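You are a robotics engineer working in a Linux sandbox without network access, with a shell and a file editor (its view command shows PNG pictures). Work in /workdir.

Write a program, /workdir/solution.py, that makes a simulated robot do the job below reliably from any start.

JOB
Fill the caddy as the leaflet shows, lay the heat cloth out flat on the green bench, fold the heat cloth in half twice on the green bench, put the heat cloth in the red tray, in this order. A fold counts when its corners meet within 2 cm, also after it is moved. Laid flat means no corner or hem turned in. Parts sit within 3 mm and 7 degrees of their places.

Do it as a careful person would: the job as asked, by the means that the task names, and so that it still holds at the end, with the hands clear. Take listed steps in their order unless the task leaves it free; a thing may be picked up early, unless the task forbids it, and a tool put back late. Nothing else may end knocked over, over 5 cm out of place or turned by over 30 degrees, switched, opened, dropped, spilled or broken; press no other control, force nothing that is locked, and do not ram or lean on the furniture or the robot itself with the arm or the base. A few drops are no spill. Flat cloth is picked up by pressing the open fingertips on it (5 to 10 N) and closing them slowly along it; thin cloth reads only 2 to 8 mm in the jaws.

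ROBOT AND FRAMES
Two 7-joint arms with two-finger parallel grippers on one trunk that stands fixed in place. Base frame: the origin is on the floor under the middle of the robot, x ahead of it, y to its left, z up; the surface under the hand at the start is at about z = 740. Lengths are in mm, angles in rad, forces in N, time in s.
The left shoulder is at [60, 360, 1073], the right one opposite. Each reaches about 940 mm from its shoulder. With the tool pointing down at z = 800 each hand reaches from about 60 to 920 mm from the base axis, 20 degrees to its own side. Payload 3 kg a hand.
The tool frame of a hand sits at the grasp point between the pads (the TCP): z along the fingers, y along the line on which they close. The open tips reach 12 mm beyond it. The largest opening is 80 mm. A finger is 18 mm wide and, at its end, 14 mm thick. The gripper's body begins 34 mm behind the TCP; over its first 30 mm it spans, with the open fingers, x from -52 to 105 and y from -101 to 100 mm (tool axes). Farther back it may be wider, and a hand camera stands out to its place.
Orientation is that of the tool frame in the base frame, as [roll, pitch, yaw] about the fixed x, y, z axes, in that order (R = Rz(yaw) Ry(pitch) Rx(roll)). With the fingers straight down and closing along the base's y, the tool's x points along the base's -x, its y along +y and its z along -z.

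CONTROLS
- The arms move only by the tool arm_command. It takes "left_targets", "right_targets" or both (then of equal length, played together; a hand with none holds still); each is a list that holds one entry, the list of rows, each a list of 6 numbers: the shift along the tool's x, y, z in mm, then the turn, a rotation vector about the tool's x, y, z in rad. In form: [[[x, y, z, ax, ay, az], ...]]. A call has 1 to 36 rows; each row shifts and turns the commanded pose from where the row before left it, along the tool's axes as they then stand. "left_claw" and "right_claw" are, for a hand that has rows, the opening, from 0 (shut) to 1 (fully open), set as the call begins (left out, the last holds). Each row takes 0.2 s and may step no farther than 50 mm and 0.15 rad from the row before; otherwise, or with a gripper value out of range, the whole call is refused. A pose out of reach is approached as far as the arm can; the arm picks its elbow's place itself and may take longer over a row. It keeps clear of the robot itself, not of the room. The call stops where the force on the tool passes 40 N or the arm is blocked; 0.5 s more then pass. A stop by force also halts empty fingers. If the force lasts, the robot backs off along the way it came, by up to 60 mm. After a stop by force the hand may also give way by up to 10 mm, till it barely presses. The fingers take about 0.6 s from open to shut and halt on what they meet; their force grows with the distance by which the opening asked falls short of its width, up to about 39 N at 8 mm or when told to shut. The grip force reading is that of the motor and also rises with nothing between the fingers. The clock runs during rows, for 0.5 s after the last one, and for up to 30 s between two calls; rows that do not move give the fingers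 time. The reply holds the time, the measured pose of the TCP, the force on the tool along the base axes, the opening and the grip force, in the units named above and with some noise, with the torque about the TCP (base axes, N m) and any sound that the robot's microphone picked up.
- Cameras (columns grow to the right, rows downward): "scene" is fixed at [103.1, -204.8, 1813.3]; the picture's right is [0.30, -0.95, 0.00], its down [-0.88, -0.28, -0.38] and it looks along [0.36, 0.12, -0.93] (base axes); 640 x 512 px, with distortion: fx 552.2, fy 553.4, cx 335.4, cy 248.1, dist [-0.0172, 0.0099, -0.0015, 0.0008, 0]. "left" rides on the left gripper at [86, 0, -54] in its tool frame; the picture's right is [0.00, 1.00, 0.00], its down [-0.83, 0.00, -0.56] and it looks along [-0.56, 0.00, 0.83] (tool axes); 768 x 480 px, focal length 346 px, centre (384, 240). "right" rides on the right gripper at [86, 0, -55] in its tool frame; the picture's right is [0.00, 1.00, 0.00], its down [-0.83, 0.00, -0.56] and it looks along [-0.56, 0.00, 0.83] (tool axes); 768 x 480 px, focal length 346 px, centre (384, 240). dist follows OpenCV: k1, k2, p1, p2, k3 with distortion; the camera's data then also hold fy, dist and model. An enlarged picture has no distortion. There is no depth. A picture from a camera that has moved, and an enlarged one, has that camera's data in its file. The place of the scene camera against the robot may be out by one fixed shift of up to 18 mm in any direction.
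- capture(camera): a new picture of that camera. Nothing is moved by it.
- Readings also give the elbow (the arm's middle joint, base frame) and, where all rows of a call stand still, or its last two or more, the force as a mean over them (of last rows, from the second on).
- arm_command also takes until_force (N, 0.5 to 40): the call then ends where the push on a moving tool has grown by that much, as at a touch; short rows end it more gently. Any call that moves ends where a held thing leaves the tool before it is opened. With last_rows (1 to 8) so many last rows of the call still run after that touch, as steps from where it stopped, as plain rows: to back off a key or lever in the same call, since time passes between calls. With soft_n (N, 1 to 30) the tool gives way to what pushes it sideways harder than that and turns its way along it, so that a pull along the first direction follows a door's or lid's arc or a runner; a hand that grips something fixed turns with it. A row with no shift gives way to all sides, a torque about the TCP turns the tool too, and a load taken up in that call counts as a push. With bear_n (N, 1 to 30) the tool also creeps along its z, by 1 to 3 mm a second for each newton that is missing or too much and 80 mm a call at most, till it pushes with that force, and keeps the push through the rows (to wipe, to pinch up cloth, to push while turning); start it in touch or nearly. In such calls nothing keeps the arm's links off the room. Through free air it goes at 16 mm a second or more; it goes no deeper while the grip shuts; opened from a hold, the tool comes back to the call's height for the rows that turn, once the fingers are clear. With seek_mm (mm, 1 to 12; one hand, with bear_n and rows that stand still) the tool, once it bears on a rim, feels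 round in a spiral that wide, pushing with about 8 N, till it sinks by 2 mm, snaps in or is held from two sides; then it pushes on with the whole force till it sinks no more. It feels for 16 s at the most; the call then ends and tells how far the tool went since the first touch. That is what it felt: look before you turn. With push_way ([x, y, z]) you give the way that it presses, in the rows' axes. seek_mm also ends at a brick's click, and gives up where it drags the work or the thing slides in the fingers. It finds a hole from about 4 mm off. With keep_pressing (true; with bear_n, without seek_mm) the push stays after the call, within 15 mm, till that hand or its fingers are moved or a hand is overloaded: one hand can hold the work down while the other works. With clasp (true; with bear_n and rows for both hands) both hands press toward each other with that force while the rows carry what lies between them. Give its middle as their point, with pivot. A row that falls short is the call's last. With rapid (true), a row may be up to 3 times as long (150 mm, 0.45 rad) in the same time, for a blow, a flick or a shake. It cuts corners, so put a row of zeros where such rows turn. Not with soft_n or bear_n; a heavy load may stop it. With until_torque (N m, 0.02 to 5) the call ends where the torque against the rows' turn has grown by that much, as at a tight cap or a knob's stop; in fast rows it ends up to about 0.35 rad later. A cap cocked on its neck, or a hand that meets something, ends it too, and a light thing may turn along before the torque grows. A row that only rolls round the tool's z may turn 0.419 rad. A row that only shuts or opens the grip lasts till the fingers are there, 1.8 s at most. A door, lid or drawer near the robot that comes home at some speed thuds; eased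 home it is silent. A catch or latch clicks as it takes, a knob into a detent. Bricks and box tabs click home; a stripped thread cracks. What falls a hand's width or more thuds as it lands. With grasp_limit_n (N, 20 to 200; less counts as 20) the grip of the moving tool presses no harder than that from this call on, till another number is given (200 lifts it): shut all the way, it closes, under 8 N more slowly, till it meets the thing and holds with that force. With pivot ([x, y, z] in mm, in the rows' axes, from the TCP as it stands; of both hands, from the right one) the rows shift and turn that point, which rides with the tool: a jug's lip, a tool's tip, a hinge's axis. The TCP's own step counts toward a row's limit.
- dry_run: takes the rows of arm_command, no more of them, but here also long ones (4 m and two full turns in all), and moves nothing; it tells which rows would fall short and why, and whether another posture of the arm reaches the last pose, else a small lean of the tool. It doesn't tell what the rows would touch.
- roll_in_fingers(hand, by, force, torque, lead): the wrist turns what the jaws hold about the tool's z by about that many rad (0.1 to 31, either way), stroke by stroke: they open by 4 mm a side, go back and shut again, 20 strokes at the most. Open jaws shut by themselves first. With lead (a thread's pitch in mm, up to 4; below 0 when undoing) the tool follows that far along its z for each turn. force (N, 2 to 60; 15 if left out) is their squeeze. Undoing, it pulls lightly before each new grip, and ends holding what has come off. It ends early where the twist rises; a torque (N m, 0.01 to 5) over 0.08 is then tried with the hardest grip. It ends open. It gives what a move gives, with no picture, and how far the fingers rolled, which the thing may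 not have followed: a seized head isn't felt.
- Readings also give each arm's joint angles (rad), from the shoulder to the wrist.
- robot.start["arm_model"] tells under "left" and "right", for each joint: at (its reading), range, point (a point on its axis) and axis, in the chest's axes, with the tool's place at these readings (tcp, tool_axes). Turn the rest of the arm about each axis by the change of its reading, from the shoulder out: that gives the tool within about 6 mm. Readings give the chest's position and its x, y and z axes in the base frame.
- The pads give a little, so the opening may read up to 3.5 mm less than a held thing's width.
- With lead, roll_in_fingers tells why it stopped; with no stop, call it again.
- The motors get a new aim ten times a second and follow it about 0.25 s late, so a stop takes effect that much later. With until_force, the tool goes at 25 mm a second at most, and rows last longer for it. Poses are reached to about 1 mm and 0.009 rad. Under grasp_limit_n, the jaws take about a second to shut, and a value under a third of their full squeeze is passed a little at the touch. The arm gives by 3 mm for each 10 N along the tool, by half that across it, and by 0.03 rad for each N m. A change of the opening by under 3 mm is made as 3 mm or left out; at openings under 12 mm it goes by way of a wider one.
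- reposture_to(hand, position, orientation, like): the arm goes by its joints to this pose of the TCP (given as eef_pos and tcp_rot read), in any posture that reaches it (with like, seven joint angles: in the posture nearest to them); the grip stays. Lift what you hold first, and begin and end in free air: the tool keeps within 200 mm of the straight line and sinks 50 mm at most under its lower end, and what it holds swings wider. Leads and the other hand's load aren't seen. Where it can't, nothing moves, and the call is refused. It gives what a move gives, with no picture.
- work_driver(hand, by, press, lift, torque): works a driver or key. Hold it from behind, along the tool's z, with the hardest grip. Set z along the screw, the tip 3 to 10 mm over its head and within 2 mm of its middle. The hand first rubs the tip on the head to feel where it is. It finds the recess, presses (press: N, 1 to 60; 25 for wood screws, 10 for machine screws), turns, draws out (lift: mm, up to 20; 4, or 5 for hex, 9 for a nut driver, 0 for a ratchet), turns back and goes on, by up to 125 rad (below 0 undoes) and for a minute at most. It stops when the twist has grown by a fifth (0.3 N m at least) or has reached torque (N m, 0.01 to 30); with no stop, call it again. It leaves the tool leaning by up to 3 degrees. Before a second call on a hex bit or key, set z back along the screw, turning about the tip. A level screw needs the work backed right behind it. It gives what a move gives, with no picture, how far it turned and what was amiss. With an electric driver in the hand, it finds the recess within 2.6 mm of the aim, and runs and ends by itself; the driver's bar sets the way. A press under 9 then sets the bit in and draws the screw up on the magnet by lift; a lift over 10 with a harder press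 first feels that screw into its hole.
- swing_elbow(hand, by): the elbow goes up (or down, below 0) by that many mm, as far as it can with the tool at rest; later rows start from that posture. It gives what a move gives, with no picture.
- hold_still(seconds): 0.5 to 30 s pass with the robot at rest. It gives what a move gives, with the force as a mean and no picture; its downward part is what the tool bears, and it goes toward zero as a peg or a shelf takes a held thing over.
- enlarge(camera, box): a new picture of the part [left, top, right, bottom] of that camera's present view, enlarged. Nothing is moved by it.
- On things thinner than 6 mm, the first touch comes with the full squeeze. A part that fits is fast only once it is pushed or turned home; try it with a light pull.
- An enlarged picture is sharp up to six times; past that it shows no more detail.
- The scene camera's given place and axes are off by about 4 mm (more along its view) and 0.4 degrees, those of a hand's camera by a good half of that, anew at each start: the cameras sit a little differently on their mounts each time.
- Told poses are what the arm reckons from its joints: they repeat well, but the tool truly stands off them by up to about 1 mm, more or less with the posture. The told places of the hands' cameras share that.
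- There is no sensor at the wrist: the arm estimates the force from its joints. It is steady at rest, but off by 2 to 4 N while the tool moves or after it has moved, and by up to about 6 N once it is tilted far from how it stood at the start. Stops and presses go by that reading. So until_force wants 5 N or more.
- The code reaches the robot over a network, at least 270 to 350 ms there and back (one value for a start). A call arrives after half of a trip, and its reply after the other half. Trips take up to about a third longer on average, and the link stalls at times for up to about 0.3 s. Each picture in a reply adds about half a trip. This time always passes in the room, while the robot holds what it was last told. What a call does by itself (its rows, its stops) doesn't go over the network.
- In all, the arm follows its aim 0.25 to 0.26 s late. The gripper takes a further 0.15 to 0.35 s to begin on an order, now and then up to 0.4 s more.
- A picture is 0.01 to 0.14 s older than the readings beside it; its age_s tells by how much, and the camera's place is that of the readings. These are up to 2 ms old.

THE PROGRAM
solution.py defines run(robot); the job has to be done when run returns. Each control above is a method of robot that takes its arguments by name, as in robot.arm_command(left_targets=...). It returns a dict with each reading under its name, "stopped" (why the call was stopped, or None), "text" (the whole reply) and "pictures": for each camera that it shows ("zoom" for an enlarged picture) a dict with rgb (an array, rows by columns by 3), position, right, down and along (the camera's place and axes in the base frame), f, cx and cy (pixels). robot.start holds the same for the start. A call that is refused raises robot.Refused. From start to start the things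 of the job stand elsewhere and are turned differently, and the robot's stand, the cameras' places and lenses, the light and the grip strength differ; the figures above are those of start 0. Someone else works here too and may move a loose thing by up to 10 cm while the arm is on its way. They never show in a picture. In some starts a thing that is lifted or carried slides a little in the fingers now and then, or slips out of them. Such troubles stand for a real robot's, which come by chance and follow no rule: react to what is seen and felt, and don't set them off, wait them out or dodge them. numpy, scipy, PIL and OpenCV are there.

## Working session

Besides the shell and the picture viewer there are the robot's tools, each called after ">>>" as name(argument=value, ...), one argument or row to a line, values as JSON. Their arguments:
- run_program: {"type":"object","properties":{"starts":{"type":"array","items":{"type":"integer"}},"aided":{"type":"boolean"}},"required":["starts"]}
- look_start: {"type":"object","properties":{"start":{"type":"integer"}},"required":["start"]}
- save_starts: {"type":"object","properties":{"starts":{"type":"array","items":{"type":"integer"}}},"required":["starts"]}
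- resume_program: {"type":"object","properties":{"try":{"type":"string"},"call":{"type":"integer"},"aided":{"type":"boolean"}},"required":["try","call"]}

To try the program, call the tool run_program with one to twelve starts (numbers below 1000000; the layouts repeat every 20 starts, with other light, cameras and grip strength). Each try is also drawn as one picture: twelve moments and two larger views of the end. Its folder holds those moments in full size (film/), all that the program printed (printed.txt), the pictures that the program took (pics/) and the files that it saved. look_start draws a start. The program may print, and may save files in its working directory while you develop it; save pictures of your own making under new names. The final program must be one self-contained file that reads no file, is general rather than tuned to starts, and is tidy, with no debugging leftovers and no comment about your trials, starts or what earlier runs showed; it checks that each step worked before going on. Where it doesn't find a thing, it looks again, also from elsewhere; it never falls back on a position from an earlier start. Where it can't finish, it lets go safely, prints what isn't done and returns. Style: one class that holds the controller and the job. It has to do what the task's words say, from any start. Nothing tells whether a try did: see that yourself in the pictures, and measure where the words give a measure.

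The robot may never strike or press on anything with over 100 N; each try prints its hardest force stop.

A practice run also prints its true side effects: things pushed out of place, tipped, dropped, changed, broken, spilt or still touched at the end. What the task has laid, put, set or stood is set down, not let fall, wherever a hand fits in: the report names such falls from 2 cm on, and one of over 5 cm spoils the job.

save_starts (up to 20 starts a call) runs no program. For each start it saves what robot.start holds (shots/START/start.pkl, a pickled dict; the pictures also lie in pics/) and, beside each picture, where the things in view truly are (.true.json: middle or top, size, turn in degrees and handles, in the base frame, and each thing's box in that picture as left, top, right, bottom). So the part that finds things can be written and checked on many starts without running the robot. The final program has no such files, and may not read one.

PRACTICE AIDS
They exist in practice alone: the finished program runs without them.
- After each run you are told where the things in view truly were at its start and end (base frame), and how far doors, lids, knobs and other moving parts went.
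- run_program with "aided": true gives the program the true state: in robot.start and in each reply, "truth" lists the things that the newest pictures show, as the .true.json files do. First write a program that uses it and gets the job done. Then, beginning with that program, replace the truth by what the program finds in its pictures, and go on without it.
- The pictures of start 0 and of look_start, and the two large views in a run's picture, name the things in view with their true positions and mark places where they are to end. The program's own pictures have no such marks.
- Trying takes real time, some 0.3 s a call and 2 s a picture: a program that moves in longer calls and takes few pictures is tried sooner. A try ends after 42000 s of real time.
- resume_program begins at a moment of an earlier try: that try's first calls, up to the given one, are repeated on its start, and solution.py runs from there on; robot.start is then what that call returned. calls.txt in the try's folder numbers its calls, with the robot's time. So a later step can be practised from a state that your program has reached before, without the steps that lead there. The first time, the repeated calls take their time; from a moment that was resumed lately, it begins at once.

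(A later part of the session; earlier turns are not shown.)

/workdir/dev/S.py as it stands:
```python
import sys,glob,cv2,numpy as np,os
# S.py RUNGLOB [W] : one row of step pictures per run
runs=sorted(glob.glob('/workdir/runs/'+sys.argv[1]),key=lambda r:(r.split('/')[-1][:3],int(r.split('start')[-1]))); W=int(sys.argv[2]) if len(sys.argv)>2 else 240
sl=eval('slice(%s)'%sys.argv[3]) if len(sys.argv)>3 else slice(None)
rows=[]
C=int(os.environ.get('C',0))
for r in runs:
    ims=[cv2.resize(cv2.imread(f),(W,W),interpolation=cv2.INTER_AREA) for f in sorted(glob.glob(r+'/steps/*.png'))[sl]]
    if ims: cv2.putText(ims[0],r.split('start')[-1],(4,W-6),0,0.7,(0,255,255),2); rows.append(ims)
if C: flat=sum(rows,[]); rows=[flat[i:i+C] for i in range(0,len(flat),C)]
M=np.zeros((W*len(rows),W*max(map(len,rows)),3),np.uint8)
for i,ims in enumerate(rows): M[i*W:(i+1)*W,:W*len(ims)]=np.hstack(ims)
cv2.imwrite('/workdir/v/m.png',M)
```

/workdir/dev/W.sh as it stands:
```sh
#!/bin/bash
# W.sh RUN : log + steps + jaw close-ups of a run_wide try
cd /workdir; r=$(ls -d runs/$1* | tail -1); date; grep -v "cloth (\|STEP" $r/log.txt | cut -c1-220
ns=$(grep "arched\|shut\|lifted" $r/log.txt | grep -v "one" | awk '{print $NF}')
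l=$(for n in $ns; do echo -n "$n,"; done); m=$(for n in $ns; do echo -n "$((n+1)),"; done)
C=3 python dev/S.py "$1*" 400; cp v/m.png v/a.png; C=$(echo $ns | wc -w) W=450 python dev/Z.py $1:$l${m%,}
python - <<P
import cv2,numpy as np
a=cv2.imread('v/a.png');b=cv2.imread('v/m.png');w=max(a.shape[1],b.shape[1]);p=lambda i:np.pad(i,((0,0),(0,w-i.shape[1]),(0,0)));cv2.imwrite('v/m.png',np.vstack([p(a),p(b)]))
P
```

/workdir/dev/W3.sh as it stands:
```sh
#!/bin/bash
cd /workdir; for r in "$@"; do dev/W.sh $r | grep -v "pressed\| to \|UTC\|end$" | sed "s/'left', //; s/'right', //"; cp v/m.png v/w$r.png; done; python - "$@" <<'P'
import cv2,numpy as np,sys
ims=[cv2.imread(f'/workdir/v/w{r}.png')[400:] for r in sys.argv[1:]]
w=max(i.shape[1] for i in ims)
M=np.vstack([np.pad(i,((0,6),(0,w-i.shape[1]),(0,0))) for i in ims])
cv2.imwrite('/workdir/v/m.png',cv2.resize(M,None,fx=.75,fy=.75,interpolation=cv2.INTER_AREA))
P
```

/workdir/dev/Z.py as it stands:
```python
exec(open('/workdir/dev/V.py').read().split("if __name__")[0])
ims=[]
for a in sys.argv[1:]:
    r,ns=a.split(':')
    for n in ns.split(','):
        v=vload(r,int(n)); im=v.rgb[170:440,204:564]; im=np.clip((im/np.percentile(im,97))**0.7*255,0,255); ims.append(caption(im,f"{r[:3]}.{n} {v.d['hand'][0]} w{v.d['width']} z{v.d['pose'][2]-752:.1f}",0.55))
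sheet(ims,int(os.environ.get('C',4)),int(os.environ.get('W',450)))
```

```bash
cd /workdir && sed -i 's/^ns=.*/ns=$(grep "arched\\|shut\\|lifted" $r\/log.txt | grep -v "one" | awk '"'"'{print $NF}'"'"')/; s/W=300/W=450/' dev/W.sh && dev/W3.sh 058 059 060 | grep -v "('one'"
```

```text
[410] {'one': (15, 40, None), 'spine': (16, 42, 0), 'open': (18, 60, -8), 'lead': (0, 0), 'F': (7, 7), 'travel': {'one': 23, 'spine': 26, 'open': 28}, 'rise': (5, 4), 'seq': 30}
[431] from [[-165.0, 173.0], [-163.0, -160.0], [165.0, -167.0], [167.0, 158.0]]
[458] hanging [2.5, 2.5] [[-10, 173, 22], [-14, -156, 22], [7, -165, 21], [-4, 162, 25]] [13, 24]
[467] FOLDED [29.4, 29.6] [[-150, 170, 1], [-149, -162, 0], [-144, -169, 0], [-143, 166, 0]] [8, 8]
[500] from [[-172.0, -81.0], [162.0, -77.0], [168.0, -72.0], [-168.0, -74.0]]
[516] guide arched [('spine', (784.4), 4.2, 19.7), ('open', (778.0), 59.8, 0.1)] [[5, 21], [-7, 19], [-7, 18], [5, 18]] 13
[525] arched [('spine', (784.5), 4.2, 19.8), ('open', (755.5), 30.9, 0.3)] [[19, 12], [-19, 13], [-18, 12], [18, 11]] 15
[531] shut [('spine', (784.4), 4.2, 19.4), ('open', (756.3), 12.4, 21.4)] [[20, 11], [-23, 9], [-21, 9], [18, 9]] 17
[535] lifted [('spine', (772.5), 4.2, 20.0), ('open', (772.6), 12.4, 21.7)] [[20, 9], [-27, 7], [-21, 8], [18, 7]] 19
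[543] hanging [4.2, 12.4] [[-2, -61, 25], [17, -85, 44], [12, 15, 0], [-16, 3, 0]] [31, 37, 71, 83, 105, 110]
[557] FOLDED [30.4, 30.4] [[-155, -66, 0], [-36, -50, 0], [-177, 28, 0], [-180, 30, 2]] [5, 97, 101, 120, 161, 166]
[410] {'one': (15, 40, None), 'spine': (16, 42, 0), 'open': (18, 76, -8), 'lead': (0, 0), 'F': (7, 7), 'travel': {'one': 23, 'spine': 26, 'open': 30}, 'rise': (5, 4), 'seq': 30}
[431] from [[-164.0, 174.0], [-163.0, -159.0], [165.0, -167.0], [168.0, 158.0]]
[459] hanging [2.5, 2.5] [[-6, 171, 21], [-12, -157, 22], [8, -166, 21], [-1, 161, 24]] [11, 23]
[467] FOLDED [29.6, 29.6] [[-151, 171, 1], [-150, -163, 1], [-144, -168, 1], [-142, 167, 0]] [8, 10]
[500] from [[-174.0, -77.0], [160.0, -80.0], [166.0, -74.0], [-170.0, -68.0]]
[517] guide arched [('spine', (784.0), 3.4, 22.6), ('open', (778.5), 75.8, 0.0)] [[7, 22], [-3, 23], [-3, 22], [6, 18]] 13
[526] arched [('spine', (784.5), 3.4, 23.1), ('open', (755.1), 45.6, 0.3)] [[19, 12], [-17, 16], [-16, 14], [18, 9]] 15
[532] shut [('spine', (784.4), 3.4, 22.7), ('open', (755.9), 4.0, 22.8)] [[40, -5], [-29, 10], [-17, 13], [36, -7]] 17
[536] lifted [('spine', (771.7), 3.4, 22.5), ('open', (772.6), 4.0, 23.1)] [[42, -8], [-32, 6], [-15, 11], [39, -10]] 19
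[545] hanging [3.4, 4.0] [[-13, -95, 49], [24, -80, 51], [7, -53, 7], [3, -85, 48]] [20, 22, 41, 52, 54, 63]
[553] FOLDED [29.6, 30.0] [[-130, -96, 1], [-54, -49, 0], [-158, -58, 0], [-127, -90, 0]] [6, 44, 47, 84, 89, 105]
[410] {'one': (15, 40, None), 'spine': (16, 42, 0), 'open': (18, 52, -8), 'lead': (0, 0), 'F': (7, 5), 'travel': {'one': 23, 'spine': 26, 'open': 28}, 'rise': (5, 4), 'seq': 50}
[431] from [[-165.0, 174.0], [-163.0, -160.0], [164.0, -166.0], [167.0, 159.0]]
[459] hanging [2.3, 2.5] [[3, 173, 22], [-13, -155, 22], [4, -165, 21], [7, 164, 31]] [13, 21]
[469] FOLDED [30.4, 29.6] [[-150, 172, 0], [-149, -161, 1], [-144, -168, 1], [-140, 167, 0]] [9, 11]
[502] from [[-175.0, -77.0], [159.0, -84.0], [166.0, -79.0], [-170.0, -67.0]]
[518] guide arched [('spine', (805.5), 4.2, 23.1), ('open', (777.8), 52.1, 0.1)] [[13, 27], [-12, 29], [-13, 28], [12, 24]] 13
[527] arched [('spine', (805.8), 4.2, 22.9), ('open', (754.9), 23.1, 1.3)] [[28, 18], [-27, 21], [-26, 20], [24, 16]] 15
[537] shut [('spine', (805.7), 4.2, 23.3), ('open', (756.9), 5.0, 3.3)] [[40, 10], [-26, 22], [-25, 20], [33, 10]] 17
[541] lifted [('spine', (772.2), 4.2, 22.8), ('open', (772.1), 5.0, 3.3)] [[43, 7], [-27, 18], [-24, 19], [38, 5]] 19
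[550] hanging [4.2, 5.0] [[9, -82, 41], [28, -85, 52], [19, -78, 28], [4, -74, 39]] [9, 16, 18, 21, 27, 29]
[563] FOLDED [29.6, 30.2] [[-134, -90, 0], [-75, -46, 0], [-141, -80, 0], [-134, -79, 2]] [7, 10, 12, 68, 73, 74]
```

View /workdir/v/m.png

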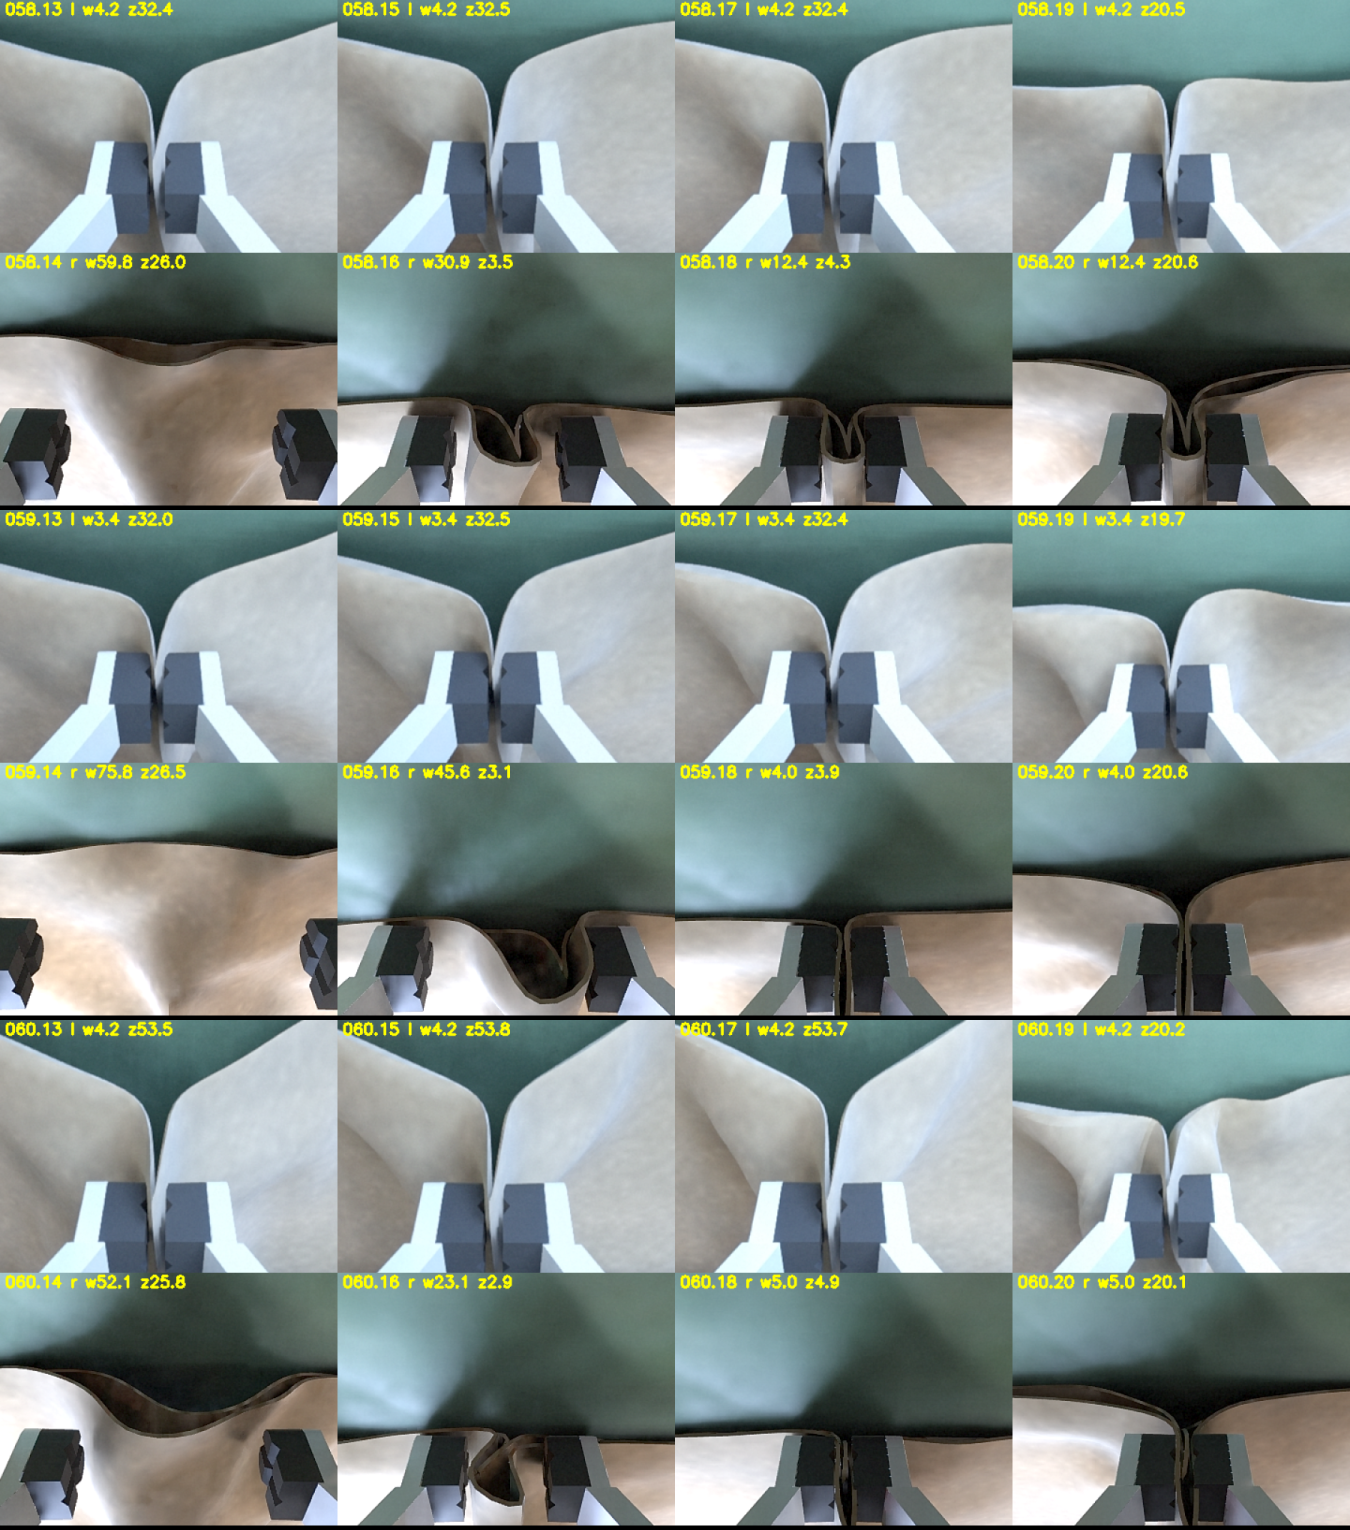

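```bash
cd /workdir && wc -l src/*.py dev/*.py && cat src/70_fold.py
```

```text
   501 src/10_vision.py
   160 src/20_hand.py
   136 src/30_cloth_vision.py
   188 src/35_cloth_plans.py
   161 src/40_control.py
   297 src/50_caddy.py
   250 src/60_cloth.py
   130 src/70_fold.py
    13 dev/S.py
    23 dev/V.py
     7 dev/Z.py
    19 dev/data.py
     8 dev/ed.py
    86 dev/hooks.py
    23 dev/lay.py
   109 dev/lib.py
    18 dev/mont.py
     8 dev/plotlay.py
    14 dev/pstat.py
     4 dev/run_all.py
    12 dev/run_caddy.py
    20 dev/run_drop.py
    17 dev/run_hang.py
     4 dev/run_look.py
    66 dev/run_mid.py
     1 dev/run_resume.py
    71 dev/run_rev.py
    17 dev/run_rub.py
     8 dev/run_spread.py
    16 dev/run_sweep.py
    41 dev/run_sym.py
    76 dev/run_wide.py
    33 dev/smoke.py
     7 dev/steps.py
     9 dev/tflaw.py
    19 dev/tlay.py
    18 dev/tlying.py
    20 dev/tparts.py
    25 dev/tplan.py
     8 dev/truth.py
    31 dev/tslip.py
    33 dev/tsurvey.py
    17 dev/tv.py
     2 dev/two.py
  2726 total

    # ------------------------------------------------------------ folding the cloth

    def pinch_layers(self, plan, layers):
        """Pinch through all layers. Where fewer come, open the fingers under pressure and try again."""
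        waiting = dict(plan.poses)
        self.note('kinds', {hand: pinch.kind for hand, pinch in plan.pinches.items()})
        for press in (7, 10, 14):
            held = self.pinch(waiting, dict.fromkeys(waiting, 4 * layers), press)
            waiting = {hand: pose for hand, pose in waiting.items()
                       if hand not in held or self.width(hand) < 1.55 * layers}
            if not waiting:
                return True
            for hand in waiting:
                self.grip([hand], plan.pinches[hand].opening, rows=3, bear_n=5)
        self.release(list(plan.poses))
        return False

    def carried(self, stations):
        """The paths of both hands, moved as one, through stations (x, y, rise, direction)."""
        middle, angle, _ = self.line()
        paths = {}
        for hand in SHOULDERS:
            pose = self.pose(hand)
            paths[hand] = np.array([
                np.r_[placed(pose[:2] - middle, (x, y, turn - angle)), pose[2:] + (rise, turn - angle, 0, 0)]
                for x, y, rise, turn in stations])
        return paths

    def fold(self, cloth, layers):
        """Fold the cloth in half: lift it by its middle line and lay the hanging halves down together.

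        Gives the pose at which it was laid, which points at the crease; None if that failed.
        """
        plan = self.approach(fold_plans(cloth, layers, self.obstacles()))
        self.show(cloth, plan, f'FOLD {layers}')
        if plan is None or not self.pinch_layers(plan, layers):
            return None
        middle, angle, _ = self.line()
        wish = (470, -20, 30) if layers == 1 else (470, -80, angle)
        for place in resting_places(self.free_room, CLOTH / layers, np.array(wish)):
            stations = [(*middle, 196, angle)] + [(*placed((65 - run, 0), place), rise, place[2])
                                                  for run, rise in ((220, 196), (220, 171), (20, 8), (0, 4))]
            paths = self.carried(stations)
            if all(strain(hand, path).max() < 0 and clearance(path[2:], 40, self.obstacles()).min() > 8
                   for hand, path in paths.items()) and self.can_follow(paths):
                break
        else:
            self.release(list(SHOULDERS))
            return None
        self.note('fold to', place)
        for part, step, rest in ((slice(0, 1), 22, 0), (slice(1, 3), 30, 4), (slice(3, 5), 35, 0)):
            self.move({hand: path[part] for hand, path in paths.items()}, step=step, rest=rest)
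            self.note('folding', [self.width(h) for h in SHOULDERS], self.truth())
            if not all(map(self.has_cloth, SHOULDERS)):
                for hand in filter(self.has_cloth, SHOULDERS):
                    self.lay_with_one(hand)
                return None
        self.release(list(SHOULDERS), 30)
        return place

    def is_folded(self, cloth, layers):
        corners = fit_quadrangle(cloth.outline)
        sides = norm(np.roll(corners, -1, 0) - corners)
        self.note('FOLDED', layers, sides, self.truth())
        return np.sort(sides)[1] < 200 and (np.sort(sides)[2] > 300 if layers == 2 else sides.max() < 200)

    def stow(self, cloth, crease):
        """Take the folded cloth by the middle of its last crease and draw it into the tray."""
        corners = fit_quadrangle(cloth.outline)
        middles = (corners + np.roll(corners, -1, 0)) / 2
        index = (middles @ heading(crease)).argmax()
        along = unit(corners[index - 3] - corners[index])
        pinch = Record(place=middles[index] + across(along) * 18, along=bearing(along), opening=40, roll=0.0, kind='spine')
        plan = self.approach([plan for plan in pinch_plans([pinch], self.obstacles()) if 'right' in plan.poses])
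        self.show(cloth, plan, 'STOW')
        if plan is None or not self.pinch_layers(plan, 3):
            return False
        start, crease = self.pose('right'), bearing(-across(along))
        toward = bearing(self.tray[:2] - start[:2])
        angle = toward + wrap(self.tray[2] - toward, 90)
        path = [raised(start, 800), start + np.r_[heading(crease) * 30, 100, 0, 0, 0]] + [
            tool_pose(placed((72 - run, 0), (*self.tray[:2], angle)), height, start[3] + wrap(angle - crease))
            for run, height in ((130, 865), (15, 772), (0, 766))]
        for part in (path[:2], path[2:3], path[3:]):
            self.move({'right': part}, step=22)
            self.note('stowing', self.width('right'), self.truth())
            if not self.has_cloth('right'):
                return False
        self.release(['right'], 30)
        return True

    def slide_tray(self, goal):
        """Push the tray sideways to a place, by its right wall, with the open fingers."""
        shift = turned(goal - self.tray[:2], -self.tray[2])[1]
        touch = -113 - np.sign(shift) * 11
        start, end, clear = (tool_pose(placed((0, touch + y), self.tray), BENCH + 26, self.tray[2] + 90)
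                             for y in (-np.sign(shift) * 20, shift, shift - np.sign(shift) * 8))
        self.reach('right', raised(start, 830), 950, 70)
        self.move({'right': [start, end, clear]}, step=8)
        self.rise(['right'])
        self.see_tray()
        self.note('tray', self.tray, goal)

    def tidy_cloth(self):
        """Spread the cloth, fold it twice and put it in the tray. After a mishap, spread it anew."""
        self.see_tray()
        home = self.tray[:2]
        if work_square(self.free_room, self.obstacles())[1] < 32:
            self.slide_tray(placed((0, -90), self.tray))
        self.square, room = work_square(self.free_room, self.obstacles())
        self.note('square', self.square, room, self.tray)
        for _ in range(1):
            cloth = self.spread_cloth(12)
            save_state(self)
            for layers in (1, 2):
                place = self.fold(cloth, layers)
                cloth = place is not None and self.see_cloth(place[:2])
                if not (cloth and self.is_folded(cloth, 2 * layers)):
                    if cloth: self.show(cloth, None, 'BAD')
                    break
            else:
                if self.stow(cloth, place[2]):
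                    if norm(self.tray[:2] - home) > 20:
                        self.slide_tray(home)
                    cloth = self.see_cloth(self.tray[:2])
                    self.show(cloth, None, 'TRAY')
                    if self.is_folded(cloth, 4):
                        return
        raise Unfinished('the cloth is not folded and in the tray')
```

```bash
cd /workdir && cat src/60_cloth.py
```

```text
    # ------------------------------------------------------------ handling the cloth

    def free_room(self, cells):
        """How far places are from the things on the bench and from its edge."""
        return np.minimum(self.room_at(cells), -gap(self.bench, cells))

    def spot_cloth(self):
        """The rough place of the cloth, from wide views."""
        cells = grid((150, -700), (1000, 700), 5)
        views = [self.look_from(place, 1230) for place in ((520, 150), (520, -80))]
        for view, thing in product(views, self.things()):
            hide(view, thing)
        mask = largest(heap(views, cells) & (gap(self.bench, cells) < -10))
        return cells[mask].mean(0) if mask.any() else self.tray[:2]

    def see_tray(self):
        """Measure the tray's place again, with the right camera."""
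        views = [self.look_from(self.tray[:2] + shift, 1230, hand='right') for shift in ((30, 250), (30, 0))]
        self.cameras['right'].cast = views[0].cast = views[1].cast = colour_cast(views)
        self.tray = find_tray(views, self.bench)

    def see_cloth(self, place):
        """The cloth from three places above it. Follows it if it is not where it was expected."""
        for _ in range(4):
            hand, yaw = ('left', 70) if norm(place - self.tray[:2]) > 170 else ('right', -70)
            views = [self.look_from(place + turned(offset, yaw), 1230, 34, yaw, at(place, BENCH), 235, hand)
                     for offset in ((105, -60), (105, 60), (30, 0))]
            for view, thing in product(views, self.things()):
                hide(view, thing)
            cells = grid(place - 260, place + 260, 1.25)
            cloth = find_cloth(views, cells, gap(self.bench, cells) < -3)
            self.note('cloth', cloth and (cloth.centre, cloth.share))
            if cloth is None:
                place = self.spot_cloth()
                continue
            cloth.views = views
            middle = (cloth.outline.min(0) + cloth.outline.max(0)) / 2
            if norm(middle - place) < 20 or norm(cloth.outline - place).max() < 250:
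                break
            place = middle
        if cloth is None:
            raise Unfinished('the cloth was not found')
        return cloth

    def has_cloth(self, hand):
        return 0.9 < self.width(hand) < 25 and self.readings[hand + '_finger_force'] > 2.5

    def approach(self, plans):
        """Bring the open hands over the pinches of the first plan that the arms can follow, and give it."""
        for hand in SHOULDERS:
            self.park(hand)
        for plan in plans:
            paths = {hand: self.way(hand, self.pose(hand), raised(pose, 880), 960) for hand, pose in plan.poses.items()}
            if self.can_follow({hand: np.vstack([paths[hand], pose]) for hand, pose in plan.poses.items()}):
                if self.move(paths, opening={hand: pinch.opening for hand, pinch in plan.pinches.items()}, rest=1):
                    return plan
                for hand in SHOULDERS:
                    self.park(hand)
        return None

    def touch(self, poses, heights):
        """Lower hands over the cloth's heights to their poses on the bench, the last bit slowly."""
        def above(rises):
            return {hand: [pose + (0, 0, rise, 0, 0, 0) for rise in rises(hand)] for hand, pose in poses.items()}

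        if not self.move(above(lambda hand: [8 + heights[hand]]), step=15):
            return False
        self.move(above(lambda hand: [4, 2.8, 1.8, 0.8, 0, -0.6, -1.2]), step=4, until_force=25)
        return True

    def pinch(self, poses, heights, press=7):
        """Press the open fingertips on the cloth and close them. Gives the hands that then hold it."""
        if not self.touch(poses, heights):
            return []
        self.note('touched', [(h, self.pose(h)[2].round(1), self.force(h)) for h in poses])
        self.grip(poses, None, rows=3, bear_n=press)
        self.note('pressed', [(h, self.pose(h)[2].round(1), self.force(h), self.tool(h)[1].inv().apply(self.readings[h + '_wrist_torque'])) for h in poses])
        self.grip(poses, 0, rows=2, bear_n=press)
        if self.readings['stopped']:
            self.note('STOP', self.readings['stopped'])
            self.grip(poses, 0, rows=2)
        self.note('pinch', [(h, self.pose(h)[2].round(1), self.width(h), self.readings[h + '_finger_force']) for h in poses])
        return [hand for hand in poses if self.has_cloth(hand)]

    def take_cloth(self, cloth, plan):
        """Make the pinches of a plan; where one misses, try a wider one further in. Gives the hands that hold."""
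        poses = plan.poses
        heights = {hand: 0.6 * height_near(cloth, pose[:2], 25) for hand, pose in poses.items()}
        self.note('kinds', {hand: pinch.kind for hand, pinch in plan.pinches.items()})
        hands = self.pinch(poses, heights)
        missed = {hand: pose for hand, pose in poses.items() if hand not in hands}
        if missed:
            self.move({hand: raised(self.pose(hand), pose[2] + 15 + heights[hand]) for hand, pose in missed.items()}, step=8)
            self.grip(missed, 50, rows=3)
            self.note('kinds', {hand: 'retry' for hand in missed})
            again = {hand: bench_pose(hand, pose[:2] + unit(cloth.centre - pose[:2]) * 22, pose[3], 0, 50, self.obstacles())[0] for hand, pose in missed.items()}
            if all(pose is not None for pose in again.values()):
                hands += self.pinch(again, heights)
        return hands

    def release(self, hands, opening=36):
        """Let go of the cloth and rise from it slowly."""
        self.grip(hands, opening, rows=2)
        self.rise(hands)

    def rise(self, hands):
        self.move({hand: [self.pose(hand) + (0, 0, 15, 0, 0, 0)] for hand in hands}, step=5)
        self.move({hand: [raised(self.pose(hand), 900)] for hand in hands}, step=22)

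    def line(self):
        """The middle between the hands, the direction square to the line that joins them, and their distance."""
        left, right = self.pose('left'), self.pose('right')
        return (left + right)[:2] / 2, bearing(left - right) - 90, norm((left - right)[:2])

    def swing(self, stations, **options):
        """Lead both hands, facing each other, through stations (x, y, height, direction, distance)."""
        middle, angle, span = self.line()
        stations = np.vstack([np.r_[middle, self.pose('left')[2], angle, span], stations])
        paths = {hand: [] for hand in SHOULDERS}
        for index, (start, end) in enumerate(zip(stations, stations[1:])):
            count = int(max(norm(end[:3] - start[:3]) / 90, abs(end[3] - start[3]) / 15)) + 1
            for share in np.arange(1, count + 1) / count:
                for hand, pose in facing(start + (end - start) * share).items():
                    if index == 0:
                        pose[3:] += (1 - share) * (self.pose(hand) - facing(start)[hand])[3:]
                    paths[hand].append(pose)
        return self.move(paths, **options)

    def lay_with_both(self, way, flip):
        """Lift the cloth by two points, stretch it, and lay it on the work square along a way (1 or -1)."""
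        middle, angle, span = self.line()
        span = min(span, max(span - 20, 150))
        if not self.move({hand: raised(self.pose(hand), max(860, self.pose(hand)[2])) for hand in SHOULDERS}, step=22):
            return
        x, y, turn = self.square
        self.swing([(*(middle + (x, y)) / 2, 1050, angle, span), (x, y, HANG, turn, span)], rest=1)
        self.note('hanging', self.line(), [(self.width(h), self.force(h)) for h in SHOULDERS])
        if not all(map(self.has_cloth, SHOULDERS)):
            return
        self.swing([(x, y, HANG, turn, 440)], step=2.5, until_force=6)
        span = self.line()[2]
        self.note('taut', span, [(self.width(h), self.force(h)) for h in SHOULDERS])
        if not all(map(self.has_cloth, SHOULDERS)):
            return
        span = min(span - 5, 330)
        ahead = heading(turn) * way
        for reach in range(125 if flip else 147, 0, -12):
            end = facing((*(self.square[:2] + ahead * reach), 0, turn, span))
            ends = {hand: bench_pose(hand, pose[:2], pose[3], 0, 40, self.obstacles())[0] for hand, pose in end.items()}
            if all(pose is not None for pose in ends.values()):
                break
        else:
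            raise Unfinished('there is no room to lay the cloth out')
        end = self.square[:2] + ahead * reach
        for run in range(380, 320, -10):
            hem = np.array([end - ahead * run + across(ahead) * side for side in range(-165, 166, 33)])
            if self.room_at(hem).min() > 5:
                break
        start = (*(end - ahead * run), 1075, turn, span)
        self.note('lay', way, reach, run)
        self.swing([(*start[:2], HANG - 15, turn, span), start], step=30, rest=3)
        paths = {hand: [] for hand in SHOULDERS}
        for share in (0.25, 0.5, 0.75):
            for hand, pose in facing((*(end - ahead * (run - (run - 10) * share)), 1075 - 310 * share, turn, span)).items():
                paths[hand].append(pose)
        for hand, pose in ends.items():
            paths[hand].append(pose + np.r_[-10 * ahead, 13, 0, 0, 0])
        if self.move(paths):
            self.move({hand: pose + (0, 0, 5, 0, 0, 0) for hand, pose in ends.items()}, step=10)
            self.note('laid', [self.width(h) for h in SHOULDERS])
            self.release(list(SHOULDERS))

    def lay_with_one(self, hand):
        """Lift the cloth by one point and lay it along a diagonal of the work square."""
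        self.park(OTHER[hand])
        side = 1 if hand == 'left' else -1
        ahead = heading(self.square[2] + 45 * side)
        for reach in range(190, 0, -15):
            end = self.square[:2] + ahead * reach
            pose = bench_pose(hand, end, bearing(ahead), 0, 40, self.obstacles())[0]
            if pose is not None:
                break
        else:
            raise Unfinished('there is no room to lay the cloth out')
        now = self.pose(hand)
        self.move({hand: raised(now, max(860, now[2]))}, step=22)
        self.move({hand: [air_pose(hand, (now[:2] + self.square[:2]) / 2, 1100, now[3]), air_pose(hand, self.square[:2], 1200, pose[3])]
                   + [air_pose(hand, end - ahead * 400, 1200, pose[3])]}, rest=3)
        self.move({hand: [air_pose(hand, end - ahead * 400 * share, 765 + 435 * share, pose[3]) for share in (0.75, 0.5, 0.25)]
                   + [pose + (0, 0, 13, 0, 0, 0)]})
        self.move({hand: pose + (0, 0, 5, 0, 0, 0)}, step=10)
        self.note('laid one', hand, self.width(hand))
        self.release([hand])

    def stroke(self, cloth, flaw):
        """Stroke outward over a flaw with shut fingers. That opens what is turned in on top."""
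        plan = self.approach(stroke_plans(cloth, flaw, self.obstacles()))
        if plan is None:
            return
        self.show(cloth, plan, f'stroke {flaw.depth:.0f}')
        if self.touch(plan.poses, dict.fromkeys(plan.poses, 4)):
            self.note('pinned', [(h, self.pose(h)[2].round(1), self.force(h)) for h in plan.poses])
            self.move({plan.hand: self.pose(plan.hand) + plan.stroke}, step=6)
            self.note('stroked', [(h, self.pose(h)[2].round(1), self.force(h)) for h in plan.poses])
        self.rise(plan.poses)

    def relay(self, cloth, flip, missed):
        """Take the cloth by its tips and lay it out, turned over if asked. False if a pinch missed."""
        tips = find_tips(cloth)
        for tip in tips:
            tip.likeness *= 0.5 ** sum(norm(tip.place - spot) < 45 for spot in missed)
        plan = self.approach(spreading_plans(cloth, tips, self.obstacles()))
        if plan is None:
            raise Unfinished('the cloth is out of reach')
        self.show(cloth, plan, ('FLIP ' if flip else '') + ' '.join(p.kind[:2] for h, p in sorted(plan.pinches.items())))
        hands = self.take_cloth(cloth, plan)
        if len(hands) < len(plan.poses) and len(missed) < 4:
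            missed += [pinch.place for hand, pinch in plan.pinches.items() if hand not in hands]
            self.release(list(plan.poses))
            return False
        if len(hands) == 2:
            middle, angle, _ = self.line()
            self.lay_with_both(1 if ((middle - cloth.centre) @ heading(angle) > 0) != flip else -1, flip)
        for hand in filter(self.has_cloth, SHOULDERS):
            self.lay_with_one(hand)
        return True

    def spread_cloth(self, rounds=30):
        """Lay the cloth out and stroke it smooth till it lies flat.

        What stroking does not open is turned in underneath; then the cloth is laid the other side up.
        """
        place, missed, stroked = self.spot_cloth(), [], []
        for _ in range(rounds):
            cloth = self.see_cloth(place)
            place, flaws = cloth.centre, find_flaws(cloth)
            self.note('flaws', [(f.place.round(), round(f.depth), round(f.height, 1)) for f in flaws])
            if not flaws:
                self.show(cloth, None, 'FLAT')
                return cloth
            nearly = cloth.share > 0.8 and max(flaw.depth for flaw in flaws) < 75
            fresh = [flaw for flaw in flaws if not any(
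                norm(flaw.place - old.place) < 30 and flaw.depth > 0.7 * old.depth for old in stroked)]
            if nearly and fresh and len(stroked) < 8:
                stroked.append(fresh[0])
                self.stroke(cloth, fresh[0])
            elif self.relay(cloth, nearly, missed):
                place, missed, stroked = self.square[:2], [], []
        raise Unfinished('the cloth could not be laid flat')
```

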